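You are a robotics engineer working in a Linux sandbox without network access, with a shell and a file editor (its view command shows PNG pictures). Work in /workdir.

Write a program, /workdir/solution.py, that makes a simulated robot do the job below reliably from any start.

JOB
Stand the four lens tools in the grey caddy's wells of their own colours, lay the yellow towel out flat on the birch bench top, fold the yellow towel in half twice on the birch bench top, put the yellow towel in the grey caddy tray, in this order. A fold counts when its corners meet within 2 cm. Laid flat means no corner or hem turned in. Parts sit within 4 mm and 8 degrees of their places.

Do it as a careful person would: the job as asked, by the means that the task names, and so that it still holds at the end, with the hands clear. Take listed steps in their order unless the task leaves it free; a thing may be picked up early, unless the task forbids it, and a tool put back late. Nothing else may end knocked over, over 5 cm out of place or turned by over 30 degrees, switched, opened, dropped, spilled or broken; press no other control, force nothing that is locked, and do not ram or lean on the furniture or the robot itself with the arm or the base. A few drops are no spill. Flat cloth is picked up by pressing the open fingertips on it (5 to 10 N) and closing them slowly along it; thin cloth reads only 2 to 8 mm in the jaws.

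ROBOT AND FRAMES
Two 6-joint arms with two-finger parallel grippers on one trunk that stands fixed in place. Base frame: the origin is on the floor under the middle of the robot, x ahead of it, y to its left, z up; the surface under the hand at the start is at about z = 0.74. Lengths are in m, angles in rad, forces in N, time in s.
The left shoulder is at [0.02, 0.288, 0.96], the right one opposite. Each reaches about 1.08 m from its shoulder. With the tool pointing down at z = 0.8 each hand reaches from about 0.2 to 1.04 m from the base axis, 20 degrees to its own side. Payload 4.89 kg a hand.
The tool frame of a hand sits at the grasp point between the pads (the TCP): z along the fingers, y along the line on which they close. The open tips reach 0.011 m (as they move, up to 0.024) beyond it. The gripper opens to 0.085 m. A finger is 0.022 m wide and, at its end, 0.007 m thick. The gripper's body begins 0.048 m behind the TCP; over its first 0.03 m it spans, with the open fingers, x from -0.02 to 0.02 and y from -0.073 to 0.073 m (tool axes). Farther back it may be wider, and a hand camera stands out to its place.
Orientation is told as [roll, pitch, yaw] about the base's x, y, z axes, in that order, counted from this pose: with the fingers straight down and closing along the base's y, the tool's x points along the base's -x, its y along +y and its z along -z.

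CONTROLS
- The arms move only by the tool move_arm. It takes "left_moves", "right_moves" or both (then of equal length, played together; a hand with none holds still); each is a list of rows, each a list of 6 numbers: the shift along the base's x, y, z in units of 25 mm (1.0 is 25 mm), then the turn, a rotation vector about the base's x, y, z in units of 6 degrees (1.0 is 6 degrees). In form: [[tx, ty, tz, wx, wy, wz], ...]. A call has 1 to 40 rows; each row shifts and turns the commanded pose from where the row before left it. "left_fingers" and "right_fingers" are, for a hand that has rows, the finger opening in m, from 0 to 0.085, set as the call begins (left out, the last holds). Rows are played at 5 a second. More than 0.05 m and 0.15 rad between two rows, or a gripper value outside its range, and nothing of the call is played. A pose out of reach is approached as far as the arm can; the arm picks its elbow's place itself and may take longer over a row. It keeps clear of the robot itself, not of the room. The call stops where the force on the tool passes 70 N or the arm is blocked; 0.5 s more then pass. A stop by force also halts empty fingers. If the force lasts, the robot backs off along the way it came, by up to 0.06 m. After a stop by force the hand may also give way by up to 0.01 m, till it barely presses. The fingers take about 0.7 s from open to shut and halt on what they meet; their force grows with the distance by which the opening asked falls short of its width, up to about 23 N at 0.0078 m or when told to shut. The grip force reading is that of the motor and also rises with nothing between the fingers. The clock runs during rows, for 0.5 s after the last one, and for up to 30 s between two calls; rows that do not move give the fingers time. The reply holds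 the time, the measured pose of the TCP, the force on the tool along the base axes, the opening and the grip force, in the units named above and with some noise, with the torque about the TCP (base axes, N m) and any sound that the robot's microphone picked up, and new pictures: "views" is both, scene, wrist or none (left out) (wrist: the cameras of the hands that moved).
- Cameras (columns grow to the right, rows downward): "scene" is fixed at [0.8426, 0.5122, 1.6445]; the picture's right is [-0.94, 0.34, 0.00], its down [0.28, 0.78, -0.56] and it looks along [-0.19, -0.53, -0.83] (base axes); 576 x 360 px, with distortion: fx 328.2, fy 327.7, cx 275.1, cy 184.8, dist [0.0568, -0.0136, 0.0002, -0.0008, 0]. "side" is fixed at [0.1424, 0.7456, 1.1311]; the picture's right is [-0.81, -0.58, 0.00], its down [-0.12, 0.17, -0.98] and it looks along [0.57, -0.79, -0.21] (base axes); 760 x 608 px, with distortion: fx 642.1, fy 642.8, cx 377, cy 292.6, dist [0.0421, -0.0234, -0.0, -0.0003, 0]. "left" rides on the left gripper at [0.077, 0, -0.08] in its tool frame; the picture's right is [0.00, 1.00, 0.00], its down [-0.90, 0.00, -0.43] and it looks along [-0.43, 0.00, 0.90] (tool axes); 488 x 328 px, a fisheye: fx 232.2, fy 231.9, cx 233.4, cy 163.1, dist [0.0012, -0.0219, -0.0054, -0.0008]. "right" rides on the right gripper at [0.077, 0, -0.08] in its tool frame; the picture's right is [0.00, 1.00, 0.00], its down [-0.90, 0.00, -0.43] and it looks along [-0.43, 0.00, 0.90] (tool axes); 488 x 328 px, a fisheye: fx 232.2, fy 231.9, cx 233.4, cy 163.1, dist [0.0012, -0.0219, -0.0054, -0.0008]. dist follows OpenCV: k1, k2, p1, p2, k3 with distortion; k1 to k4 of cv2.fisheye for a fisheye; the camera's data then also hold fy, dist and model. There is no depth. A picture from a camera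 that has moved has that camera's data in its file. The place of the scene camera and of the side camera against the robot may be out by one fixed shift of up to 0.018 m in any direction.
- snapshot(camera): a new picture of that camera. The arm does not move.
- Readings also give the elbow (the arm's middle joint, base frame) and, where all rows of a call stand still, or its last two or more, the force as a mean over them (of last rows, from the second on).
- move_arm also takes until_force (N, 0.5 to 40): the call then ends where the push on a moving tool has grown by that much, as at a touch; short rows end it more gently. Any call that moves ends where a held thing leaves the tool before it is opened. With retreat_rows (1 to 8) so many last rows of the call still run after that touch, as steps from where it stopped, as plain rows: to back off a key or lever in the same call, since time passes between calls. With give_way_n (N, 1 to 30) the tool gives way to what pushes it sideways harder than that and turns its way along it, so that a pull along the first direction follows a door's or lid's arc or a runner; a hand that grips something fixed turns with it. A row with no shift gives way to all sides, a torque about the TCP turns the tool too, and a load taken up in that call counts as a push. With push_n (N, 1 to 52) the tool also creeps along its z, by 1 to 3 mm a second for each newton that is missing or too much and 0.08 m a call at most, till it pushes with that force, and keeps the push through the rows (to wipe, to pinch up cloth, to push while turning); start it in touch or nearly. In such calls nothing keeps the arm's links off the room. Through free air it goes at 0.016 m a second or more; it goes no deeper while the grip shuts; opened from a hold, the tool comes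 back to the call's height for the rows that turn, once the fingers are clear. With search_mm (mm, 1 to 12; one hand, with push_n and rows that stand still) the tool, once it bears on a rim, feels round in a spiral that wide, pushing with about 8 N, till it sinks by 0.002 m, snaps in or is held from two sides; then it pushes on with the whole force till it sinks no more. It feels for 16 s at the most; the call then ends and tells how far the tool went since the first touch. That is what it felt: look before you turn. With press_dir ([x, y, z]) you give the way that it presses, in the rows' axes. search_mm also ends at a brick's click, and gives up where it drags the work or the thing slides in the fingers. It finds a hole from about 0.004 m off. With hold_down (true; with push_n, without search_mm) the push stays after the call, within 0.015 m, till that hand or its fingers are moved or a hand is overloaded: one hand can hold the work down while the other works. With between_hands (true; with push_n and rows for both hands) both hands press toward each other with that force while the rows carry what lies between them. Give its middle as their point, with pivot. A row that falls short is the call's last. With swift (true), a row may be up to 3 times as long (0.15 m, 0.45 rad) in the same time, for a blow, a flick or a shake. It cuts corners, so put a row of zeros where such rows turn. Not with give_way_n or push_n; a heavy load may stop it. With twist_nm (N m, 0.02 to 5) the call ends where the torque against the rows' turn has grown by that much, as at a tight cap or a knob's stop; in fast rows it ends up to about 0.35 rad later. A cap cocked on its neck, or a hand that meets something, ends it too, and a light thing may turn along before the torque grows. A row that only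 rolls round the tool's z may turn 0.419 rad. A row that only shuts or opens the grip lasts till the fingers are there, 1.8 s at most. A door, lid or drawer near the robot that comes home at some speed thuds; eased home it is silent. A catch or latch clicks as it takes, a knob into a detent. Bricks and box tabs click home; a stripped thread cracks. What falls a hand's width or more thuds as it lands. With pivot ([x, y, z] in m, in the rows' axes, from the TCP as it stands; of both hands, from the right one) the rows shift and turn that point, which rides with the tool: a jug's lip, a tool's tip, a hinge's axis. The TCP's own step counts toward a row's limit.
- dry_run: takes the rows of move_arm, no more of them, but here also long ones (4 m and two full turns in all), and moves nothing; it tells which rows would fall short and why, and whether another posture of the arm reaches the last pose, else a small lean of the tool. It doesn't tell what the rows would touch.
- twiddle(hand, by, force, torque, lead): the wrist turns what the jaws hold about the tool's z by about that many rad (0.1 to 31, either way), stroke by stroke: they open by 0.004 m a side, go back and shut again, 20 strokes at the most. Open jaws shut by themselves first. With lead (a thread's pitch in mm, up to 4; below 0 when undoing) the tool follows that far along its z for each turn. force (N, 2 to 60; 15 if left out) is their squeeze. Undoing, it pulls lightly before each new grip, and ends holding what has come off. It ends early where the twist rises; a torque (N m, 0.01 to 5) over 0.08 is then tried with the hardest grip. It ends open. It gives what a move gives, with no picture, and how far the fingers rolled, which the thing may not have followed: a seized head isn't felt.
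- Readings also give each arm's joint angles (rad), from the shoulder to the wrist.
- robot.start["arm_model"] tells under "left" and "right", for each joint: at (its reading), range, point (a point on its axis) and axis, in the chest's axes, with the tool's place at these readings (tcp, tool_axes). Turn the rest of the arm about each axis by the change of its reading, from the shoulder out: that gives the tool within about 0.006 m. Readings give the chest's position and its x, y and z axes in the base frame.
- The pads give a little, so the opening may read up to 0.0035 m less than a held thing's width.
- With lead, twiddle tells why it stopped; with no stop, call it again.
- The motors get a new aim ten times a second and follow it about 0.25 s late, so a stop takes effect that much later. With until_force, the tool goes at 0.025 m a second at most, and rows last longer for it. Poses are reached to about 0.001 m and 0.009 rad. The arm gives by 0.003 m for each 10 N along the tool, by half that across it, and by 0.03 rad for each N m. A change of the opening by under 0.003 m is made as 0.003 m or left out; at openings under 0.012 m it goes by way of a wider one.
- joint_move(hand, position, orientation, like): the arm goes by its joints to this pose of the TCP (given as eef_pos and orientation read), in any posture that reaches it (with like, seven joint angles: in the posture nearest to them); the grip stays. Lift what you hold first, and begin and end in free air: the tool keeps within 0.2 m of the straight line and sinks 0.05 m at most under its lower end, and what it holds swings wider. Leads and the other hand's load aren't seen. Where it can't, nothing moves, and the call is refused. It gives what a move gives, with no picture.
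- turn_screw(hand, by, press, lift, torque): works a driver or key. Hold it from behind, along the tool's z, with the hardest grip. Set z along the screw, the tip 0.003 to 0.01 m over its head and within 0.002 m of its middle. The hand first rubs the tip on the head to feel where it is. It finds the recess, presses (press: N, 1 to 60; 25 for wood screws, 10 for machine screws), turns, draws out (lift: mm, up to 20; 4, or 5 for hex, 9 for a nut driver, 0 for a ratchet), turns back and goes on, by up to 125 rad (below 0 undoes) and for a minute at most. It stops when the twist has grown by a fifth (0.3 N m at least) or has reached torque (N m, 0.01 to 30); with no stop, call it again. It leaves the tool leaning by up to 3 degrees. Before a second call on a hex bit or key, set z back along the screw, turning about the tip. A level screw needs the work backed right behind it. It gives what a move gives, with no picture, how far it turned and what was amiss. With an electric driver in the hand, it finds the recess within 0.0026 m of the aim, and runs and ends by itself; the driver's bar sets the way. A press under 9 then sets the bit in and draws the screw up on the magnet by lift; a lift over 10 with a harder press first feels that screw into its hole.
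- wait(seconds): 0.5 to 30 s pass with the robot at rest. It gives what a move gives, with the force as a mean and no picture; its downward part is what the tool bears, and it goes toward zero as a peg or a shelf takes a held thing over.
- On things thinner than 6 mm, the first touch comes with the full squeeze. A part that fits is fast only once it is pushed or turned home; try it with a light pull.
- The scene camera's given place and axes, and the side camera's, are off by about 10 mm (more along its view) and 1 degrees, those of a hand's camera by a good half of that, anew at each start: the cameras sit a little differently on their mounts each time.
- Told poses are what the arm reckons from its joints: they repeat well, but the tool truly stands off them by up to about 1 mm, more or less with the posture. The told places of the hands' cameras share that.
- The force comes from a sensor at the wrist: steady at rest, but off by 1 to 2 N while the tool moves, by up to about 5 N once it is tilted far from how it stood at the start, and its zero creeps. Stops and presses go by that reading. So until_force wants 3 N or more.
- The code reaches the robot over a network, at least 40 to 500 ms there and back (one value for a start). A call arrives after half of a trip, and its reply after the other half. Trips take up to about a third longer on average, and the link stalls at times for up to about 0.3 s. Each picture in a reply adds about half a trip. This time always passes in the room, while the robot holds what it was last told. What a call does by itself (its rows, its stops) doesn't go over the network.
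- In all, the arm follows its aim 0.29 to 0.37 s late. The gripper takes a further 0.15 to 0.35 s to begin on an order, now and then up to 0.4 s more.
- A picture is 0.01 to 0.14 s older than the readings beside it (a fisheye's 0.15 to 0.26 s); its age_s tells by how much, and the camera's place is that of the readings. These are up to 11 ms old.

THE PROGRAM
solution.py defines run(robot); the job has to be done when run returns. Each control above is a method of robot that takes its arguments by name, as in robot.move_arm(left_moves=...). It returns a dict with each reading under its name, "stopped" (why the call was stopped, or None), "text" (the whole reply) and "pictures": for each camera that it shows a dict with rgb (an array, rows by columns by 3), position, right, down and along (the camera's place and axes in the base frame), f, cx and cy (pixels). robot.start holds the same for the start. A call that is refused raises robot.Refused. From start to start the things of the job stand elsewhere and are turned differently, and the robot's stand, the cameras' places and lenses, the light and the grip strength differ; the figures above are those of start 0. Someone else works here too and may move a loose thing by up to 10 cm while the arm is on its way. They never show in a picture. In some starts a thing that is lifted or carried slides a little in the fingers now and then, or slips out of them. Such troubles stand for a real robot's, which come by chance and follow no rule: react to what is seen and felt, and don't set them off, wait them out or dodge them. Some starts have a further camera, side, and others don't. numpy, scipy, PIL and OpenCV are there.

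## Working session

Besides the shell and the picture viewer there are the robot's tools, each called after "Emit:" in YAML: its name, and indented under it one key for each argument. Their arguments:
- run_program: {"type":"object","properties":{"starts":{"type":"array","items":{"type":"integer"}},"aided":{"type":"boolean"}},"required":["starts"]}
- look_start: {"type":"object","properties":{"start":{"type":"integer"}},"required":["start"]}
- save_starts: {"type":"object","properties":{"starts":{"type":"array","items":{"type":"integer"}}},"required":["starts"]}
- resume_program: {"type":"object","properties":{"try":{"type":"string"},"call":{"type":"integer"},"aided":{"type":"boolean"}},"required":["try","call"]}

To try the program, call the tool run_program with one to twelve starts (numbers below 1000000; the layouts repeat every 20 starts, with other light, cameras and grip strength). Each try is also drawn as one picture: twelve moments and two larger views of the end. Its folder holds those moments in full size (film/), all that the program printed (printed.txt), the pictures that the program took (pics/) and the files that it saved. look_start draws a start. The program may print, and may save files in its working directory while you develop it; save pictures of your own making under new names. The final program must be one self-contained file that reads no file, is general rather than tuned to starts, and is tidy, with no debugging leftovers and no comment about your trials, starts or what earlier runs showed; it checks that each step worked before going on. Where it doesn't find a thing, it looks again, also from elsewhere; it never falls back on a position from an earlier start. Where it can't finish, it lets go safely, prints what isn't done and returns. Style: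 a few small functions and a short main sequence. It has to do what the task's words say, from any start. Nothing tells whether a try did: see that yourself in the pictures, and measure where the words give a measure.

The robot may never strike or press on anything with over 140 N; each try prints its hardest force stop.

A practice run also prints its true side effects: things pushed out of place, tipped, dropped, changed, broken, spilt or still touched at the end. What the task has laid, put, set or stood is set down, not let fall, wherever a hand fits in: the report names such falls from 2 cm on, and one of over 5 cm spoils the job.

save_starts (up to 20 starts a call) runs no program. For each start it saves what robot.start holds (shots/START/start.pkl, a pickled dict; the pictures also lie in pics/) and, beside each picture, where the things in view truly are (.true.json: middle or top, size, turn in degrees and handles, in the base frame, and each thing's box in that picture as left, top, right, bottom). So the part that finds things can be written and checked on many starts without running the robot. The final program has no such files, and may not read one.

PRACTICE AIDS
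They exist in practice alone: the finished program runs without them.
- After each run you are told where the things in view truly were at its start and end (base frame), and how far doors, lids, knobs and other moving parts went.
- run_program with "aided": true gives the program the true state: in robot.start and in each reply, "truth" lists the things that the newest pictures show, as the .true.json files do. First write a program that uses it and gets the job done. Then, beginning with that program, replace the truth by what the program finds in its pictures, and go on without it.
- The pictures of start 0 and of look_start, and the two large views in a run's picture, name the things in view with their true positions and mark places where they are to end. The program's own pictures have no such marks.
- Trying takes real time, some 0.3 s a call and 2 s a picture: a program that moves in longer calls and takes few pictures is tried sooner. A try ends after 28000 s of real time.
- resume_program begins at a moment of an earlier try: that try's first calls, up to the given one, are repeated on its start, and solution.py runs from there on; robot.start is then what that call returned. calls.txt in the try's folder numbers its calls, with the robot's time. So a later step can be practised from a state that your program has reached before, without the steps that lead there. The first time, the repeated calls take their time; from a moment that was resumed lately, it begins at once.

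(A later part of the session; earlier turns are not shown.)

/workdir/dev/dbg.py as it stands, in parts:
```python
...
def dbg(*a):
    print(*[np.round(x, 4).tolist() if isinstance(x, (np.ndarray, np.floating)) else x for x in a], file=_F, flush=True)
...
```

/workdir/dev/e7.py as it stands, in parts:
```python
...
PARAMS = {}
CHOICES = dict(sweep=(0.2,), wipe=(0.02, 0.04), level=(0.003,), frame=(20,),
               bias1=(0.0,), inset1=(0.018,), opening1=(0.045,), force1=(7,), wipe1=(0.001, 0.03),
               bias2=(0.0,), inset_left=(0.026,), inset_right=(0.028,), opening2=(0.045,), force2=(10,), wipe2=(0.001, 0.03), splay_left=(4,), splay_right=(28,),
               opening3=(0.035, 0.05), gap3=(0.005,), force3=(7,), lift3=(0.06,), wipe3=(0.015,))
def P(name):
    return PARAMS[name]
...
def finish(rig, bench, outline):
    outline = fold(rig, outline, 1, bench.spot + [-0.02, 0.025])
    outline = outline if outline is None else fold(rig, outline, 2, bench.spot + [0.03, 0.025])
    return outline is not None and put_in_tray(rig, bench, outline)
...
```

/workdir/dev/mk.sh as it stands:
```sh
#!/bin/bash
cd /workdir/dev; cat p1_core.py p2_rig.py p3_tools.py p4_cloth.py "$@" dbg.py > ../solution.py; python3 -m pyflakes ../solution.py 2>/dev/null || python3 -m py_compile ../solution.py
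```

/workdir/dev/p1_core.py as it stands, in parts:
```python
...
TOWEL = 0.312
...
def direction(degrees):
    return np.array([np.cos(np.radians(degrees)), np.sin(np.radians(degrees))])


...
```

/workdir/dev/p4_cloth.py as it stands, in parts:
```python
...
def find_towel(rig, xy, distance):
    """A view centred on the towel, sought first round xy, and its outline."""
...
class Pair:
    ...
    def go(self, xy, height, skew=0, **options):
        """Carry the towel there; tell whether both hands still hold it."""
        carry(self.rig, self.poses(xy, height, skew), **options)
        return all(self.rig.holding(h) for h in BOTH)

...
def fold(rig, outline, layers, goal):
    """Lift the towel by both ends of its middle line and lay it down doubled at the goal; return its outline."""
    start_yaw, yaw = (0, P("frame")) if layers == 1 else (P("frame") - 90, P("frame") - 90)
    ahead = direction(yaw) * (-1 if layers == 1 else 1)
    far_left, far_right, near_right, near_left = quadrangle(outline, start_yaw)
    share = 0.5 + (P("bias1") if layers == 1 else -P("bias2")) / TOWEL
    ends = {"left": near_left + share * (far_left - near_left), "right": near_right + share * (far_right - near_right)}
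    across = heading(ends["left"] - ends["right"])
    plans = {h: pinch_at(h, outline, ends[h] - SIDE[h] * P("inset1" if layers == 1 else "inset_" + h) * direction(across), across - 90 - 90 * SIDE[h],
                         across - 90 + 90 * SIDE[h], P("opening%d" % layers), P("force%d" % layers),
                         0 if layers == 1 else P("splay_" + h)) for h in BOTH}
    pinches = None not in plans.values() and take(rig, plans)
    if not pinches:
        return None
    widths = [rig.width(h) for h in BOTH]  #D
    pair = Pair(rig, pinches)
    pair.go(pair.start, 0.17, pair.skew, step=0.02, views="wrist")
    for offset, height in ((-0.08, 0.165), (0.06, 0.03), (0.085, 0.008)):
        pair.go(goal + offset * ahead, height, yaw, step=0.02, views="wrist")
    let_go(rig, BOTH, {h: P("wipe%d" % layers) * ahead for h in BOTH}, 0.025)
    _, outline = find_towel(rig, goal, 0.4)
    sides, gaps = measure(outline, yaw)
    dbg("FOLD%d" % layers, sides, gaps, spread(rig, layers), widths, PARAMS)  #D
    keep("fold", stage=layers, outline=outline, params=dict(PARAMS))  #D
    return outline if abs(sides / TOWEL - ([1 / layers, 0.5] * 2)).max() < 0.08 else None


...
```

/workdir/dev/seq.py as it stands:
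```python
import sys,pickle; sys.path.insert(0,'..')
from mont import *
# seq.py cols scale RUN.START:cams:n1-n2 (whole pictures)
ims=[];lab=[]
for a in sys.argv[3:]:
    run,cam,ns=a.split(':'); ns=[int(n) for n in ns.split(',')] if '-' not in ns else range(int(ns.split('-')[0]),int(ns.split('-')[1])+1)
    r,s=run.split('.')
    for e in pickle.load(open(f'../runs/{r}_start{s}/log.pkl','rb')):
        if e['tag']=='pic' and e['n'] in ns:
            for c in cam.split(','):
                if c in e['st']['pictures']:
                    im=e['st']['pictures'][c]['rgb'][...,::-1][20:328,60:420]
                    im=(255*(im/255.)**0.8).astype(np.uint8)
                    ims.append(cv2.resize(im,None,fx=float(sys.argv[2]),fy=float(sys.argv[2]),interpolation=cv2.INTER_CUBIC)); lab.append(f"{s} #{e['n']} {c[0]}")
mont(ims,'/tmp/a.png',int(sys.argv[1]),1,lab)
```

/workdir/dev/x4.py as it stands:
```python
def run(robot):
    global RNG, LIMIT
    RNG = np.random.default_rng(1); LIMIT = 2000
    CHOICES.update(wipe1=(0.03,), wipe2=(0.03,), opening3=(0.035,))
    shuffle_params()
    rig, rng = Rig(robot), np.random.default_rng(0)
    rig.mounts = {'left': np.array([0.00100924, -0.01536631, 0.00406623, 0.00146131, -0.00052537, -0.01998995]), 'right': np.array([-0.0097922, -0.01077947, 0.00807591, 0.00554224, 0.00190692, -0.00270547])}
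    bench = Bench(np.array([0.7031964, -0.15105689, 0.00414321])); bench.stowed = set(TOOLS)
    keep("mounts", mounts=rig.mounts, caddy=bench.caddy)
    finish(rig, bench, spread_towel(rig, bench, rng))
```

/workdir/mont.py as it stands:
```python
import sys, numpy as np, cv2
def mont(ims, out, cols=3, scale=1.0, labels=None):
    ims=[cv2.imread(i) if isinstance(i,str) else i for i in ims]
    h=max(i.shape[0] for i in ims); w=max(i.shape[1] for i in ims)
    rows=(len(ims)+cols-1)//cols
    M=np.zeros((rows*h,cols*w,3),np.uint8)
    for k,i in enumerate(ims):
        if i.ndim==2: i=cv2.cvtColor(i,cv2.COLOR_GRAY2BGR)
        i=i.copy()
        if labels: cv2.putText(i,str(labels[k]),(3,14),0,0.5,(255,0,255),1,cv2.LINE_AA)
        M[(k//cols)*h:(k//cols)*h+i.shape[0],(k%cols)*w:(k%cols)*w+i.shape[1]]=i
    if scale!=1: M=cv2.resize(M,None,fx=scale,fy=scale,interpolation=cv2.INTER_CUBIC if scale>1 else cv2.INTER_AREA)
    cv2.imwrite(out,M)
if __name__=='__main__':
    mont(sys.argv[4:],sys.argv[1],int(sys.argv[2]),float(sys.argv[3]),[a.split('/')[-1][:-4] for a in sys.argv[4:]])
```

```bash
cd /workdir/runs; python3 - <<'E'
import re,glob,collections
out=[]
for f in sorted(glob.glob('019*/dbg.txt')+glob.glob('01[0-8]*/dbg.txt')+glob.glob('008*/dbg.txt')):
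    L=[l for l in open(f) if l.startswith('#')]
    for i,l in enumerate(L):
        if 'push_n' in l and "fingers': 0.0" in l and i+4<len(L):
            ts=[float(re.search(r't=([\d.]+)',x)[1]) for x in L[i-1:i+5]]
            for h in 'LR':
                ws=[re.search(h+r' \[[^\]]*\] \[[^\]]*\] F\[[^\]]*\] w([\d.]+)/(\d+)',x) for x in L[i-1:i+5]]
                if ws[1]: out.append((f[:11],l.split()[0],h,[(round(1e4*float(w[1])),int(w[2])) if w else None for w in ws],[round(b-a,1) for a,b in zip(ts,ts[1:])]))
print(len(out), collections.Counter((o[3][1][1]>15, o[3][1][0]>8) for o in out))
for o in out:
    if o[3][1][1]<=15 or o[3][1][0]>34: print(*o)
E
```

```text
553 Counter({(True, True): 262, (True, False): 149, (False, True): 131, (False, False): 11})
008_start20 #63 L [(423, 0), (69, 3), (24, 21), (24, 21), (24, 21), (24, 21)] [6.2, 2.1, 1.2, 3.3, 1.8]
008_start20 #79 L [(240, 0), (57, 21), (21, 20), (21, 20), (21, 20), (21, 21)] [2.2, 1.3, 1.2, 2.0, 1.9]
008_start20 #149 L [(420, 0), (27, 4), (24, 3), (24, 4), (24, 3), (24, 3)] [6.3, 1.2, 1.3, 2.3, 1.8]
008_start20 #165 R [(420, 0), (24, 9), (24, 8), (24, 9), (21, 9), (21, 9)] [6.3, 1.2, 1.3, 2.3, 1.9]
008_start21 #117 L [(420, 1), (29, 8), (29, 8), (29, 8), (29, 8), (29, 8)] [6.1, 1.1, 1.1, 2.6, 0.9]
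008_start21 #133 L [(423, 1), (23, 10), (23, 10), (23, 10), (23, 9), (23, 9)] [2.3, 1.1, 1.1, 1.8, 1.8]
008_start23 #84 R [(623, 0), (0, 13), (0, 12), (0, 13), (400, 0), (400, 0)] [2.1, 1.1, 1.2, 1.6, 1.0]
008_start23 #105 R [(725, 0), (0, 13), (0, 13), (0, 13), (400, 0), (400, 0)] [2.3, 1.2, 1.1, 1.8, 1.1]
008_start23 #126 L [(623, 0), (0, 12), (0, 12), (0, 13), (400, 0), (400, 0)] [2.1, 1.2, 1.1, 1.6, 1.0]
008_start23 #168 R [(621, 0), (0, 15), (0, 16), (0, 15), (400, 0), (400, 0)] [2.2, 1.1, 1.1, 1.6, 1.1]
008_start24 #63 L [(422, 0), (59, 10), (50, 5), (50, 4), (50, 4), (50, 4)] [6.4, 2.0, 1.4, 2.0, 2.0]
008_start24 #63 R [(429, 1), (56, 4), (23, 39), (23, 38), (23, 39), (23, 39)] [6.4, 2.0, 1.4, 2.0, 2.0]
008_start24 #95 L [(320, 1), (33, 6), (26, 5), (26, 6), (26, 6), (26, 6)] [6.4, 1.4, 1.4, 2.6, 2.0]
008_start24 #123 L [(541, 0), (26, 8), (26, 8), (26, 7), (26, 7), (26, 8)] [6.4, 1.4, 1.3, 2.5, 1.9]
008_start24 #139 L [(317, 0), (40, 5), (20, 39), (20, 39), (20, 39), (20, 39)] [6.4, 2.0, 1.4, 2.4, 2.0]
008_start24 #139 R [(422, 0), (59, 4), (20, 39), (20, 39), (20, 39), (20, 39)] [6.4, 2.0, 1.4, 2.4, 2.0]
008_start24 #171 R [(320, 0), (33, 4), (0, 32), (0, 32), (472, 0), (472, 0)] [6.3, 1.9, 1.3, 2.0, 1.9]
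008_start24 #177 R [(472, 0), (36, 13), (36, 12), (36, 12), (33, 12), (33, 11)] [2.7, 1.3, 1.4, 2.5, 1.9]
008_start25 #88 R [(429, 1), (0, 13), (0, 14), (0, 14), (570, 0), (607, 6)] [2.5, 1.2, 1.2, 1.9, 1.7]
008_start25 #94 L [(474, 0), (33, 3), (30, 3), (30, 3), None, None] [6.3, 1.2, 1.3, 1.9, 1.5]
008_start25 #109 R [(244, 1), (0, 15), (0, 15), (0, 15), (389, 0), (389, 0)] [3.2, 1.2, 1.3, 1.9, 1.7]
008_start26 #75 L [(477, 1), (36, 20), (33, 20), (33, 20), (33, 20), (33, 20)] [2.4, 1.2, 1.2, 1.8, 1.9]
008_start26 #113 R [(480, 0), (27, 9), (27, 10), (27, 9), (27, 10), (27, 10)] [6.2, 1.2, 1.2, 2.3, 1.8]
008_start26 #129 L [(327, 1), (27, 8), (27, 9), (27, 8), (27, 9), (27, 8)] [6.2, 1.2, 1.2, 2.2, 1.7]
008_start26 #161 L [(420, 0), (24, 7), (24, 7), (24, 7), (24, 7), (24, 7)] [6.1, 1.2, 1.2, 2.4, 1.8]
008_start26 #199 L [(240, 1), (0, 15), (0, 15), (0, 15), (387, 0), (387, 0)] [2.0, 1.2, 1.2, 1.8, 1.7]
008_start27 #104 R [(240, 1), (0, 13), (0, 13), (0, 14), (388, 0), (388, 0)] [2.2, 1.0, 1.1, 1.6, 1.4]
008_start27 #110 L [(388, 0), (36, 8), (28, 6), (28, 6), (28, 5), (28, 6)] [6.1, 1.1, 1.1, 1.7, 1.7]
008_start27 #110 R [(392, 1), (44, 6), (28, 3), (28, 4), (32, 3), (28, 4)] [6.1, 1.1, 1.1, 1.7, 1.7]
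008_start27 #148 R [(424, 1), (40, 2), (32, 10), (28, 21), None, None] [6.1, 1.1, 1.0, 1.6, 1.6]
008_start27 #170 R [(240, 0), (64, 21), (0, 16), (0, 16), (388, 0), (388, 0)] [1.9, 1.3, 1.1, 1.6, 1.5]
008_start28 #145 R [(387, 0), (39, 6), (36, 5), (36, 5), (36, 4), (36, 4)] [6.1, 1.0, 1.1, 2.2, 1.6]
008_start28 #161 L [(325, 0), (52, 7), (16, 31), (16, 31), (16, 31), (16, 31)] [6.0, 1.7, 1.1, 1.7, 1.7]
008_start28 #177 L [(320, 0), (99, 30), (96, 31), (96, 31), (96, 31), (96, 31)] [1.9, 1.0, 1.1, 1.7, 1.7]
008_start28 #193 R [(424, 1), (44, 4), (23, 31), (23, 31), (23, 31), (23, 31)] [6.6, 1.7, 1.0, 2.2, 1.8]
008_start30 #72 L [(396, 2), (36, 24), (36, 25), (36, 25), (36, 24), (36, 25)] [3.0, 1.3, 1.2, 2.2, 1.8]
008_start30 #88 L [(428, 0), (32, 11), (27, 10), (27, 10), (27, 9), (27, 9)] [6.2, 1.2, 1.3, 2.3, 2.1]
008_start30 #154 R [(476, 1), (16, 3), (4, 0), (4, 0), (616, 0), (616, 0)] [6.2, 1.2, 1.3, 1.7, 1.8]
008_start30 #176 L [(428, 1), (24, 7), (24, 7), (24, 8), (24, 7), (24, 6)] [6.3, 1.2, 1.3, 2.5, 1.8]
008_start31 #63 L [(320, 0), (84, 14), (36, 4), (36, 3), (32, 4), (32, 3)] [2.6, 1.3, 1.3, 2.3, 1.8]
008_start31 #91 L [(620, 0), (28, 7), (28, 7), (28, 7), (28, 7), (28, 7)] [6.3, 1.2, 1.3, 2.5, 1.8]
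008_start31 #107 L [(424, 0), (44, 4), (36, 2), (36, 2), (24, 22), (24, 22)] [6.2, 1.3, 1.3, 2.3, 1.9]
008_start31 #177 L [(424, 0), (108, 22), (108, 22), (108, 22), (108, 22), (108, 22)] [2.0, 1.3, 1.3, 2.3, 1.9]
011_start8/ #5 R [(451, 0), (27, 5), (27, 4), (27, 4), (24, 4), (24, 4)] [6.2, 1.4, 2.6, 2.1, 3.1]
012_start8/ #6 L [(605, 0), (57, 26), (32, 35), (32, 35), (32, 34), (32, 34)] [3.7, 1.9, 2.0, 2.2, 1.9]
013_start8/ #5 L [(405, 1), (65, 9), (59, 9), (59, 9), (59, 9), (59, 9)] [6.2, 1.4, 1.7, 2.2, 2.0]
014_start8/ #5 L [(324, 2), (65, 4), (0, 21), (0, 21), (0, 22), (0, 21)] [6.2, 1.2, 1.8, 1.9, 2.0]
015_start8/ #4 L [(824, 0), (41, 12), (41, 12), (41, 12), (41, 12), (41, 12)] [6.2, 1.3, 1.7, 2.0, 2.0]
016_start8/ #4 L [(664, 3), (100, 32), (89, 28), (89, 28), (89, 28), (89, 28)] [4.0, 1.3, 1.7, 2.0, 2.1]
017_start8/ #5 L [(551, 0), (97, 31), (89, 28), (84, 28), (84, 27), (84, 27)] [3.3, 1.3, 1.8, 1.9, 1.8]
018_start8/ #5 L [(605, 1), (35, 35), (35, 35), (35, 35), (35, 35), (35, 35)] [3.4, 1.3, 1.7, 2.4, 2.3]
019_start32 #98 L [(424, 0), (32, 4), (32, 4), (32, 5), (560, 0), (560, 1)] [6.2, 1.2, 1.2, 2.1, 2.8]
019_start32 #98 R [(424, 1), (36, 6), (32, 6), (32, 5), (564, 0), (564, 0)] [6.2, 1.2, 1.2, 2.1, 2.8]
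019_start32 #113 L [(24, 30), (404, 0), (404, 0), (848, 0), (420, 0), (420, 0)] [1.9, 1.5, 3.3, 4.3, 2.7]
019_start32 #113 R [(32, 30), (400, 0), (400, 0), (848, 0), (424, 0), (424, 0)] [1.9, 1.5, 3.3, 4.3, 2.7]
019_start32 #134 R [(424, 0), (28, 10), (24, 8), (24, 8), (564, 0), (564, 0)] [2.6, 1.2, 1.2, 2.1, 2.6]
019_start32 #140 R [(564, 0), (32, 4), (20, 30), (20, 30), (20, 30), (20, 30)] [6.1, 1.9, 1.1, 1.8, 2.0]
019_start33 #125 L [(24, 23), (405, 0), (401, 0), (853, 0), (422, 0), (422, 0)] [1.7, 1.5, 3.3, 4.1, 2.6]
019_start33 #125 R [(24, 24), (405, 0), (405, 0), (853, 0), (425, 0), (425, 0)] [1.7, 1.5, 3.3, 4.1, 2.6]
019_start33 #131 L [(422, 0), (44, 4), (24, 23), (24, 23), (24, 23), (24, 22)] [6.2, 1.8, 1.1, 1.8, 1.8]
019_start33 #161 L [(422, 0), (44, 4), (31, 2), (31, 3), (561, 0), (561, 0)] [6.1, 1.2, 1.2, 2.1, 2.6]
019_start33 #167 L [(561, 0), (41, 4), (31, 3), (31, 4), (700, 0), (700, 0)] [6.2, 1.2, 1.1, 2.1, 2.5]
019_start33 #173 L [(700, 0), (48, 4), (37, 3), (37, 2), (394, 0), (394, 0)] [6.1, 1.2, 1.1, 1.6, 1.4]
019_start33 #191 L [(24, 23), (405, 0), (405, 0), (853, 0), (425, 0), (425, 0)] [1.9, 1.5, 2.8, 4.2, 2.6]
019_start33 #191 R [(24, 23), (405, 0), (405, 0), (853, 0), (422, 0), (422, 0)] [1.9, 1.5, 2.8, 4.2, 2.6]
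019_start33 #209 R [(704, 0), (0, 15), (0, 14), (0, 14), (401, 0), (401, 0)] [2.2, 1.1, 1.2, 1.6, 1.4]
019_start34 #59 L [(424, 0), (104, 27), (36, 8), (36, 7), (560, 0), (560, 0)] [2.6, 1.2, 1.1, 2.2, 2.6]
019_start34 #65 L [(560, 0), (40, 30), (40, 30), (40, 30), (36, 30), (36, 30)] [3.2, 1.2, 1.1, 1.9, 2.9]
019_start34 #80 R [(424, 0), (28, 10), (28, 9), (28, 10), (28, 9), (28, 10)] [3.2, 1.2, 1.2, 1.7, 1.8]
019_start34 #89 L [(20, 30), (400, 0), (400, 0), (848, 0), (420, 0), (420, 0)] [1.9, 1.5, 4.8, 3.9, 2.6]
019_start34 #89 R [(28, 9), (396, 0), (396, 0), (848, 0), (420, 0), (420, 0)] [1.9, 1.5, 4.8, 3.9, 2.6]
019_start34 #95 R [(420, 0), (48, 2), (16, 30), (16, 30), (16, 30), (16, 30)] [6.2, 1.8, 1.2, 1.7, 1.9]
019_start34 #110 L [(424, 0), (24, 7), (20, 7), (20, 6), (564, 0), (564, 0)] [6.2, 1.2, 1.1, 2.2, 2.6]
019_start34 #125 L [(24, 30), (404, 0), (404, 0), (852, 0), (420, 0), (420, 0)] [1.9, 1.6, 2.9, 3.9, 2.7]
019_start34 #125 R [(24, 29), (404, 0), (404, 0), (852, 0), (424, 0), (424, 0)] [1.9, 1.6, 2.9, 3.9, 2.7]
019_start34 #131 L [(420, 0), (32, 9), (32, 8), (32, 8), None, None] [6.2, 1.2, 1.2, 2.1, 2.6]
019_start34 #131 R [(424, 0), (40, 8), (28, 3), (28, 4), (560, 0), (560, 0)] [6.2, 1.2, 1.2, 2.1, 2.6]
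019_start34 #158 L [(564, 0), (28, 5), (28, 4), (28, 4), (704, 0), (704, 0)] [2.6, 1.2, 1.2, 2.1, 2.6]
019_start35 #71 L [(25, 34), (403, 1), (403, 0), (853, 0), (425, 0), (425, 0)] [1.8, 1.6, 3.4, 4.5, 2.6]
019_start35 #71 R [(25, 34), (403, 0), (403, 0), (853, 0), (425, 0), (425, 0)] [1.8, 1.6, 3.4, 4.5, 2.6]
019_start35 #77 L [(425, 0), (37, 4), (25, 34), (25, 35), (25, 35), (25, 35)] [6.2, 1.9, 1.1, 1.7, 1.8]
019_start35 #77 R [(425, 0), (31, 10), (28, 9), (28, 9), (28, 9), (28, 9)] [6.2, 1.9, 1.1, 1.7, 1.8]
019_start35 #86 L [(25, 35), (403, 0), (403, 0), (853, 0), (418, 0), (418, 0)] [1.8, 1.5, 4.8, 3.9, 2.7]
019_start35 #86 R [(28, 9), (400, 0), (400, 0), (853, 0), (425, 0), (425, 0)] [1.8, 1.5, 4.8, 3.9, 2.7]
019_start35 #92 R [(425, 0), (81, 22), (28, 5), (28, 5), (564, 0), (564, 0)] [3.3, 1.2, 1.2, 2.1, 2.7]
019_start35 #113 L [(425, 0), (37, 10), (28, 7), (28, 7), (564, 0), (564, 0)] [6.2, 1.1, 1.2, 2.2, 2.6]
019_start35 #128 L [(19, 34), (400, 0), (400, 0), (853, 0), (418, 0), (418, 0)] [1.7, 1.6, 4.1, 3.8, 2.7]
019_start35 #128 R [(25, 35), (403, 0), (403, 0), (853, 0), (425, 0), (425, 0)] [1.7, 1.6, 4.1, 3.8, 2.7]
019_start35 #170 L [(415, 0), (0, 2), (0, 0), (0, 0), (564, 0), (564, 0)] [6.2, 1.0, 1.2, 1.6, 2.5]
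019_start35 #176 L [(564, 0), (31, 8), (31, 8), (31, 8), (701, 0), (701, 0)] [6.2, 1.2, 1.1, 2.2, 2.6]
019_start35 #197 L [(564, 0), (25, 8), (25, 9), (25, 8), (704, 0), (704, 0)] [6.2, 1.1, 1.2, 1.4, 2.6]
019_start35 #203 L [(704, 0), (9, 0), (0, 28), (0, 28), (400, 0), (400, 0)] [6.1, 1.9, 1.1, 1.7, 1.3]
019_start36 #55 R [(427, 0), (29, 5), (29, 5), (29, 4), (557, 0), (557, 0)] [6.3, 1.3, 1.4, 2.4, 2.9]
019_start36 #61 R [(557, 0), (41, 11), (36, 11), (36, 11), (36, 12), (36, 11)] [6.3, 1.4, 1.3, 2.8, 2.1]
019_start36 #76 L [(420, 0), (79, 37), (19, 37), (19, 37), (19, 37), (19, 37)] [2.6, 1.2, 1.4, 2.0, 2.0]
019_start36 #91 R [(420, 0), (60, 3), (31, 10), (31, 10), (31, 10), (31, 10)] [1.9, 1.3, 1.3, 2.0, 2.8]
019_start36 #100 L [(24, 37), (403, 0), (403, 0), (852, 0), (415, 0), (415, 0)] [2.0, 1.8, 3.4, 5.6, 3.0]
019_start36 #100 R [(31, 10), (403, 0), (403, 0), (847, 0), (420, 0), (420, 0)] [2.0, 1.8, 3.4, 5.6, 3.0]
019_start36 #122 L [(425, 1), (36, 37), (36, 37), (36, 37), (36, 37), (31, 37)] [3.3, 1.3, 1.4, 2.3, 1.9]
019_start36 #122 R [(427, 1), (67, 32), (19, 13), (19, 13), (19, 13), (17, 14)] [3.3, 1.3, 1.4, 2.3, 1.9]
019_start36 #158 L [(559, 0), (31, 5), (0, 30), (0, 30), (708, 0), (708, 0)] [6.4, 2.1, 1.3, 1.7, 2.9]
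019_start36 #164 L [(708, 0), (79, 22), (79, 21), (79, 21), (77, 20), (77, 21)] [3.9, 1.4, 1.3, 1.9, 1.9]
019_start37 #59 L [(428, 1), (36, 25), (36, 25), (36, 25), (36, 25), (36, 25)] [2.4, 1.2, 1.2, 1.8, 1.7]
019_start37 #105 L [(420, 0), (36, 10), (32, 9), (32, 9), None, None] [6.1, 1.2, 1.2, 2.2, 2.6]
019_start37 #105 R [(420, 0), (27, 7), (27, 6), (27, 6), (560, 0), (560, 0)] [6.1, 1.2, 1.2, 2.2, 2.6]
019_start37 #141 R [(428, 0), (36, 4), (27, 2), (27, 3), (564, 0), (564, 0)] [6.2, 1.1, 1.2, 2.2, 2.6]
019_start37 #147 R [(564, 0), (44, 3), (27, 25), (27, 25), (27, 25), (27, 25)] [6.2, 1.8, 1.2, 1.7, 1.8]
019_start37 #177 R [(423, 1), (76, 6), (20, 24), (20, 24), (20, 24), (20, 23)] [6.2, 1.7, 1.2, 2.3, 2.0]
019_start38 #71 R [(425, 0), (48, 6), (40, 4), (40, 4), (561, 0), (561, 0)] [6.3, 1.3, 1.3, 2.4, 2.9]
019_start38 #77 R [(563, 1), (79, 7), (48, 28), (48, 28), (48, 28), (44, 28)] [6.3, 2.0, 1.3, 1.9, 2.0]
019_start38 #128 R [(563, 0), (29, 11), (29, 12), (29, 11), (24, 11), (24, 11)] [6.3, 1.3, 1.3, 1.8, 1.9]
019_start38 #158 L [(451, 0), (35, 5), (29, 3), (29, 3), (596, 0), (596, 0)] [6.3, 1.2, 1.3, 1.8, 2.9]
019_start38 #158 R [(451, 0), (29, 8), (29, 8), (29, 8), (592, 0), (592, 0)] [6.3, 1.2, 1.3, 1.8, 2.9]
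019_start38 #164 L [(596, 0), (29, 8), (29, 8), (29, 8), (733, 0), (733, 0)] [6.3, 1.3, 1.4, 2.4, 2.8]
019_start38 #170 L [(733, 0), (35, 28), (35, 27), (35, 28), (35, 28), (35, 28)] [2.7, 1.3, 1.3, 2.9, 2.5]
019_start38 #183 L [(825, 0), (59, 6), (29, 28), (29, 28), (29, 28), (29, 27)] [6.3, 2.1, 1.3, 1.8, 2.2]
019_start39 #102 L [(17, 31), (403, 0), (403, 0), (853, 0), (423, 0), (423, 0)] [1.8, 1.5, 3.4, 5.5, 2.6]
019_start39 #102 R [(20, 31), (403, 0), (400, 0), (853, 0), (423, 0), (423, 0)] [1.8, 1.5, 3.4, 5.5, 2.6]
019_start39 #114 L [(560, 0), (29, 8), (29, 8), (29, 8), (699, 0), (699, 0)] [6.2, 1.1, 1.1, 2.1, 2.5]
019_start39 #144 L [(20, 27), (400, 0), (400, 0), (853, 0), (415, 0), (415, 0)] [1.8, 1.5, 3.4, 5.1, 2.6]
019_start39 #144 R [(29, 24), (397, 0), (397, 0), (853, 0), (415, 0), (415, 0)] [1.8, 1.5, 3.4, 5.1, 2.6]
019_start39 #150 R [(420, 0), (29, 6), (29, 5), (29, 5), (563, 0), (563, 0)] [6.2, 1.1, 1.1, 2.1, 2.6]
019_start39 #156 R [(563, 0), (29, 14), (29, 14), (29, 14), (29, 14), (29, 14)] [2.5, 1.1, 1.1, 1.6, 1.8]
019_start39 #186 L [(423, 1), (64, 3), (0, 20), (0, 20), (563, 0), (563, 0)] [6.2, 1.2, 1.1, 1.4, 2.6]
019_start39 #192 L [(563, 0), (43, 4), (23, 31), (23, 31), (23, 31), (23, 31)] [6.2, 1.8, 1.1, 1.6, 1.7]
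019_start40 #58 L [(420, 0), (48, 6), (21, 40), (21, 40), (21, 40), (21, 39)] [6.3, 2.0, 1.3, 2.0, 1.9]
019_start40 #74 R [(424, 2), (36, 40), (23, 40), (23, 40), (23, 40), (23, 40)] [2.3, 1.4, 1.3, 2.0, 1.9]
019_start40 #99 L [(21, 40), (399, 0), (399, 0), (853, 0), (424, 0), (424, 0)] [2.2, 1.9, 3.4, 4.0, 3.0]
019_start40 #99 R [(17, 40), (403, 0), (403, 0), (853, 0), (424, 0), (424, 0)] [2.2, 1.9, 3.4, 4.0, 3.0]
019_start40 #111 L [(561, 0), (27, 5), (27, 5), (27, 5), (699, 0), (699, 0)] [6.3, 1.4, 1.3, 2.3, 2.9]
019_start40 #117 L [(699, 0), (80, 36), (76, 36), (76, 35), (76, 35), (76, 35)] [2.9, 1.3, 1.4, 1.8, 2.0]
019_start40 #126 L [(76, 36), (399, 0), (397, 0), (853, 0), (420, 0), (420, 0)] [2.3, 1.8, 3.2, 4.5, 3.0]
019_start40 #126 R [(23, 34), (403, 1), (403, 0), (848, 0), (420, 0), (420, 0)] [2.3, 1.8, 3.2, 4.5, 3.0]
019_start40 #153 L [(424, 0), (40, 9), (36, 7), (36, 7), (565, 0), (565, 0)] [6.3, 1.3, 1.3, 2.5, 2.9]
019_start40 #159 L [(565, 0), (27, 7), (27, 7), (27, 7), (703, 0), (703, 0)] [6.3, 1.3, 1.4, 2.3, 2.9]
019_start40 #165 L [(703, 0), (23, 7), (23, 7), (23, 7), (403, 0), (403, 0)] [6.3, 1.4, 1.3, 1.9, 1.5]
019_start41 #71 L [(24, 30), (404, 0), (404, 0), (852, 0), (424, 0), (424, 0)] [2.0, 1.5, 3.1, 4.0, 2.8]
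019_start41 #71 R [(28, 30), (400, 0), (400, 0), (852, 0), (420, 0), (420, 0)] [2.0, 1.5, 3.1, 4.0, 2.8]
019_start41 #98 R [(564, 0), (28, 8), (28, 8), (28, 8), (700, 0), (700, 0)] [6.2, 1.2, 1.1, 2.2, 2.6]
019_start41 #104 R [(700, 0), (44, 7), (40, 6), (40, 6), (400, 0), (400, 0)] [6.2, 1.2, 1.1, 1.9, 1.4]
019_start41 #119 L [(564, 0), (32, 11), (32, 11), (32, 10), (28, 10), (28, 10)] [6.2, 1.2, 1.2, 1.6, 1.8]
019_start41 #128 L [(28, 10), (400, 0), (396, 0), (852, 0), (424, 0), (424, 0)] [1.9, 1.5, 3.2, 3.6, 2.8]
019_start41 #128 R [(24, 30), (404, 0), (404, 0), (852, 0), (424, 0), (424, 0)] [1.9, 1.5, 3.2, 3.6, 2.8]
019_start41 #158 L [(20, 30), (400, 0), (400, 0), (852, 0), (424, 0), (424, 0)] [2.0, 1.5, 3.1, 3.5, 2.8]
019_start41 #158 R [(24, 30), (404, 0), (404, 0), (848, 0), (424, 0), (424, 0)] [2.0, 1.5, 3.1, 3.5, 2.8]
019_start41 #179 L [(20, 30), (400, 0), (400, 0), (852, 0), (420, 0), (420, 0)] [1.9, 1.5, 2.9, 3.7, 2.7]
019_start41 #179 R [(20, 30), (400, 0), (400, 0), (852, 0), (424, 0), (424, 0)] [1.9, 1.5, 2.9, 3.7, 2.7]
019_start41 #191 L [(568, 0), (32, 8), (28, 5), (28, 6), (704, 0), (704, 0)] [6.2, 1.2, 1.2, 2.1, 2.7]
019_start42 #99 L [(19, 45), (401, 1), (401, 0), (852, 0), (420, 0), (420, 0)] [2.3, 1.8, 3.6, 4.1, 3.1]
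019_start42 #99 R [(24, 44), (403, 0), (403, 0), (852, 0), (425, 0), (425, 0)] [2.3, 1.8, 3.6, 4.1, 3.1]
019_start42 #126 R [(564, 0), (29, 8), (24, 8), (24, 8), (701, 0), (701, 0)] [6.4, 1.3, 1.4, 2.3, 2.9]
019_start42 #132 R [(701, 0), (31, 10), (31, 11), (31, 10), (31, 10), (31, 10)] [6.4, 1.3, 1.4, 2.1, 1.9]
019_start43 #63 R [(423, 0), (40, 3), (27, 26), (27, 27), (27, 27), (27, 27)] [6.1, 1.7, 1.0, 1.6, 1.7]
019_start43 #94 R [(423, 0), (0, 13), (0, 13), (0, 13), (560, 0), (560, 0)] [6.1, 1.1, 1.1, 1.4, 2.5]
019_start43 #100 R [(560, 0), (32, 5), (32, 5), (32, 5), (700, 0), (700, 0)] [6.1, 1.1, 1.1, 1.3, 2.5]
019_start43 #115 L [(24, 27), (404, 0), (404, 0), (848, 0), (420, 0), (420, 0)] [1.8, 2.2, 4.3, 3.4, 2.6]
019_start43 #115 R [(20, 26), (400, 0), (400, 0), (853, 0), (423, 0), (423, 0)] [1.8, 2.2, 4.3, 3.4, 2.6]
019_start43 #145 L [(24, 27), (404, 0), (404, 0), (848, 0), (416, 0), (416, 0)] [1.8, 1.6, 3.4, 3.7, 2.6]
019_start43 #145 R [(16, 27), (396, 0), (396, 0), (853, 0), (423, 0), (423, 0)] [1.8, 1.6, 3.4, 3.7, 2.6]
019_start43 #157 L [(564, 0), (76, 25), (68, 22), (68, 22), (56, 20), (24, 11)] [3.8, 1.1, 1.1, 1.6, 1.8]
019_start43 #172 L [(420, 1), (27, 8), (27, 7), (27, 7), (560, 0), (560, 0)] [6.1, 1.1, 1.1, 2.0, 2.7]
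019_start43 #172 R [(428, 1), (52, 3), (0, 22), (0, 22), (564, 0), (564, 0)] [6.1, 1.1, 1.1, 2.0, 2.7]
019_start43 #178 R [(568, 1), (16, 3), (8, 0), (8, 0), (708, 0), (708, 0)] [6.1, 1.1, 1.1, 2.0, 2.6]
019_start43 #184 R [(708, 0), (44, 3), (27, 27), (27, 27), (27, 27), (27, 27)] [6.1, 1.7, 1.0, 1.7, 1.7]
```

```bash
cd /workdir/dev; python3 - <<'E'
def sub(f,a,b):
    s=open(f).read(); assert s.count(a)==1,(f,a); open(f,'w').write(s.replace(a,b))
f='p4_cloth.py'
sub(f,'''    ahead = direction(yaw) * (-1 if layers == 1 else 1)
''','''    ahead, hang = direction(yaw), (TOWEL - P("opening%d" % layers)) / 2 + 0.004
''')
sub(f,'''    for offset, height in ((-0.08, 0.165), (0.06, 0.03), (0.085, 0.008)):
        pair.go(goal + offset * ahead, height, yaw, step=0.02, views="wrist")
''','''    for short, height in ((0.24, hang + 0.015), (0.15, hang - 0.01), (0.09, hang - 0.04), (0.04, 0.04), (0, 0.008)):
        pair.go(goal - short * ahead, height, yaw, step=0.02, views="wrist")
''')
sub(f,'''    _, outline = find_towel(rig, goal, 0.4)''','''    _, outline = find_towel(rig, goal - 0.06 * ahead, 0.4)''')
sub('e7.py','frame=(20,)','frame=(15,)')
sub('e7.py','opening2=(0.045,)','opening2=(0.075,)')
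sub('e7.py','bench.spot + [-0.02, 0.025]','bench.spot + [0.04, 0.03]')
sub('e7.py','bench.spot + [0.03, 0.025]','bench.spot + [0.06, -0.09]')
E
./mk.sh e7.py x4.py
```

```text
(no output)
```

Emit:
resume_program:
  try: "021_start8"
  call: 135
  aided: true

```text
start 8: the program ran to its end; ended at 490 s after 45 calls; force stops 0; side effects: none; picture: runs/023_start8/film.png
truly, at the start (base frame, m): blue spray bottle middle [0.616, -0.183, 0.787], turned 16.0 degrees; red blower middle [0.58, 0.147, 0.796], turned 15.0 degrees; green swab tube middle [0.636, -0.287, 0.78], turned -158.0 degrees; orange brush middle [0.598, -0.082, 0.781], turned -56.0 degrees; yellow towel middle [0.769, 0.212, 0.759], its own corners [[0.795, 0.225, 0.745], [0.88, 0.221, 0.757], [0.708, 0.121, 0.741], [0.648, 0.191, 0.741]], 26% lying open; birch bench top top [0.902, 0.35, 0.74], turned -90.0 degrees; grey caddy tray top [0.845, -0.15, 0.744], turned -90.0 degrees; grey caddy middle [0.817, -0.15, 0.753], turned -90.0 degrees; teal t-shirt middle [0.792, 0.563, 0.784], its own corners (two of the hem, then the upper outer ends) [[0.698, 0.555, 0.743], [0.802, 0.581, 0.742], [0.711, 0.434, 0.752], [0.723, 0.622, 0.741]], the middle of its top edge [0.902, 0.531, 0.745], 12% lying open
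truly, at the end (base frame, m): blue spray bottle middle [0.704, -0.067, 0.791], turned 16.0 degrees; red blower middle [0.705, -0.127, 0.8], turned -30.0 degrees; green swab tube middle [0.642, -0.171, 0.753], turned -147.0 degrees; orange brush middle [0.704, -0.237, 0.785], turned -63.0 degrees; yellow towel middle [0.833, -0.149, 0.75], its own corners [[0.756, -0.081, 0.756], [0.744, -0.104, 0.746], [0.749, -0.078, 0.745], [0.755, -0.084, 0.747]], 26% lying open; birch bench top top [0.902, 0.35, 0.74], turned -90.0 degrees; grey caddy tray top [0.845, -0.15, 0.744], turned -90.0 degrees; grey caddy middle [0.817, -0.15, 0.753], turned -90.0 degrees; teal t-shirt middle [0.792, 0.563, 0.784], its own corners (two of the hem, then the upper outer ends) [[0.698, 0.555, 0.743], [0.802, 0.581, 0.742], [0.711, 0.434, 0.752], [0.723, 0.622, 0.741]], the middle of its top edge [0.902, 0.531, 0.745], 12% lying open
```

```bash
cd /workdir/dev; cat > fl.py <<'E'
import sys,re,glob,ast,numpy as np
r=sys.argv[1]; f=glob.glob('../runs/%s_start%s/dbg.txt'%tuple((r.split('.')+['*'])[:2]))[0]
lo,hi=(int(a) for a in sys.argv[2].split('-')) if len(sys.argv)>2 else (0,9999); n=0
for l in open(f):
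    l=l.rstrip()
    if l.startswith('#'):
        n=int(l.split()[0][1:])
        if not lo<=n<=hi: continue
        hs=re.findall(r'([LR]) (\[[^\]]*\]) (\[[^\]]*\]) F(\[[^\]]*\]) w([\d.]+)/(\d+)',l)
        tail=l.split('}',1)[1][:90] if '}' in l else ''
        print('\n#%d'%n,*['%s %d,%d,%d w%d/%s'%(h,*np.round(1000*(np.array(ast.literal_eval(p))-[0,0,0.764])),round(1e4*float(w)),g) for h,p,o,F,w,g in hs],tail,end='')
    elif not lo<=n<=hi: continue
    elif l.startswith('      towel'):
        c=np.array(ast.literal_eval(re.search(r'\[\[.*\]\]',l)[0]))-[0,0,0.74]; print('  |',' '.join('%d,%d,%d'%tuple(np.round(1000*x)) for x in c),end='')
    elif l.startswith(('FOLD','TRAY','GIVE','ROUND','Trace')): print('\n'+l.split('{')[0],end='')
E
python3 fl.py 023
```

```text
#1 L 768,189,405 w853/0 R 609,-249,256 w853/0   | 965,329,1 652,346,1 632,34,3 942,40,1
ROUND cover 0.99 True [0.3045, 0.3075, 0.317, 0.3141] [0.003, 0.008, 0.0053, 0.0016] [0.05, 0.375] 
#2 L 807,322,49 w451/0 R 789,48,51 w451/0 
#3 L 807,321,6 w451/0 R 788,42,6 w451/0 
#4 L 807,321,-1 w456/1 R 788,42,-1 w456/0 
#5 L 808,320,2 w35/4 R 789,42,2 w51/0 
#6 L 808,320,2 w35/4 R 789,42,2 w24/35 
#7 L 807,320,10 w24/35 R 788,42,9 w24/34   | 947,339,1 670,347,1 649,34,4 923,33,1
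#8 L 807,321,170 w24/34 R 789,43,170 w24/35   | 807,345,31 804,337,31 755,32,33 793,40,33
#9 L 526,327,153 w24/35 R 597,58,152 w24/35   | 521,352,14 519,343,11 563,38,16 603,58,15
#10 L 612,349,128 w24/35 R 684,81,128 w24/35   | 569,361,4 559,353,1 626,53,6 656,75,1
#11 L 671,366,98 w24/35 R 742,95,97 w24/35   | 593,368,3 582,359,1 662,61,14 667,71,6
#12 L 719,378,40 w24/35 R 790,110,40 w24/35   | 599,371,5 590,363,2 674,62,17 677,72,8
#13 L 757,388,8 w24/35 R 832,112,9 w24/35   | 625,376,6 618,369,4 702,66,12 708,76,5
#14 L 786,395,9 w251/0 R 854,118,10 w257/0  right hand out of reach, approached as far as the arm can: row 4 (row 4: joint 3 at its e  | 626,375,5 621,370,5 705,67,14 710,77,7
#15 L 786,395,135 w251/0 R 854,117,136 w251/0   | 625,375,6 621,370,5 705,67,14 710,77,7
#16 L 791,239,283 w853/0 R 585,-250,257 w853/0 
FOLD1 [0.3157, 0.1584, 0.3225, 0.1596] [0.0104, 0.0009, 0.0026, 0.0077] ('TRUE', [6, 13], 0.755) [0.0024, 0.0024] 
#17 L 789,254,50 w753/0 R 675,224,52 w753/0 
#18 L 785,254,7 w753/0 R 672,224,8 w753/0 
#19 L 785,254,-5 w753/0 R 673,224,-4 w753/1 
#20 L 787,254,3 w81/6 R 673,223,4 w124/22 
#21 L 787,254,3 w76/6 R 673,223,4 w41/21 
#22 L 785,254,9 w41/34 R 672,224,10 w41/21   | 653,356,5 646,347,2 694,102,12 704,105,6
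#23 L 785,254,170 w41/34 R 672,223,172 w41/20   | 692,224,31 681,225,46 677,189,50 675,211,55
#24 L 803,379,139 w41/34 R 687,349,140 w41/21   | 710,347,1 701,350,14 698,311,23 687,340,30
#25 L 826,293,113 w41/35 R 714,262,115 w41/20   | 718,323,2 709,306,1 699,271,1 708,288,1
#26 L 842,234,83 w41/35 R 729,204,85 w41/21   | 727,297,5 718,282,2 703,256,1 713,269,1
#27 L 854,187,42 w41/34 R 742,156,42 w41/21   | 729,282,8 721,267,6 706,244,1 716,253,1
#28 L 865,147,12 w43/35 R 753,118,13 w43/22   | 735,256,7 726,241,5 712,224,1 722,229,2
#29 L 873,119,8 w257/0 R 760,89,11 w257/0   | 731,238,8 723,222,5 714,215,1 723,218,2
#30 L 873,119,135 w257/0 R 760,89,136 w251/0   | 732,239,9 723,221,7 714,214,1 723,218,2
#31 L 820,192,288 w853/0 R 647,-249,255 w853/0 
FOLD2 [0.1603, 0.1776, 0.1738, 0.156] [0.0153, 0.0048, 0.0227, 0.0076] ('TRUE', [6, 10, 13, 20, 24, 32], 0.766) [0.0041, 0.0041] 
#32 L 500,480,245 w853/0 
#33 R 825,99,50 w348/0 
#34 R 825,100,7 w348/0 
#35 R 825,100,2 w351/0 
#36 R 825,99,3 w65/16 
#37 R 825,99,4 w65/16 
#38 R 825,99,12 w32/5   | 726,219,10 718,198,5 715,206,1 724,210,2
#39 R 826,69,61 w32/6   | 731,174,10 721,151,3 721,165,1 730,168,2
#40 R 844,-21,60 w32/5   | 748,84,10 738,60,3 738,75,1 747,78,2
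#41 R 845,-180,60 w32/5   | 753,-67,16 742,-90,7 747,-66,5 753,-71,7
#42 R 846,-211,15 w32/5   | 755,-80,16 743,-103,7 749,-76,5 755,-82,7
#43 R 845,-226,16 w300/0   | 756,-81,16 744,-104,6 749,-78,5 755,-84,7
#44 R 845,-226,135 w300/0 
#45 R 864,-150,219 w853/0 
TRAY [0.1531, 0.1574, 0.1649, 0.1628] [0.0024, 0.0142, 0.0021, 0.0094] [-0.0147, -0.0042] ('TRUE', [9, 10, 13, 23, 26, 28], 0.772) 0.0032 
```

```bash
cd /workdir/dev; python3 seq.py 4 1.1 023.8:left:16,31 023.8:right:45,22,23,25,28,29,33,38,40,43
```

```text
(no output)
```

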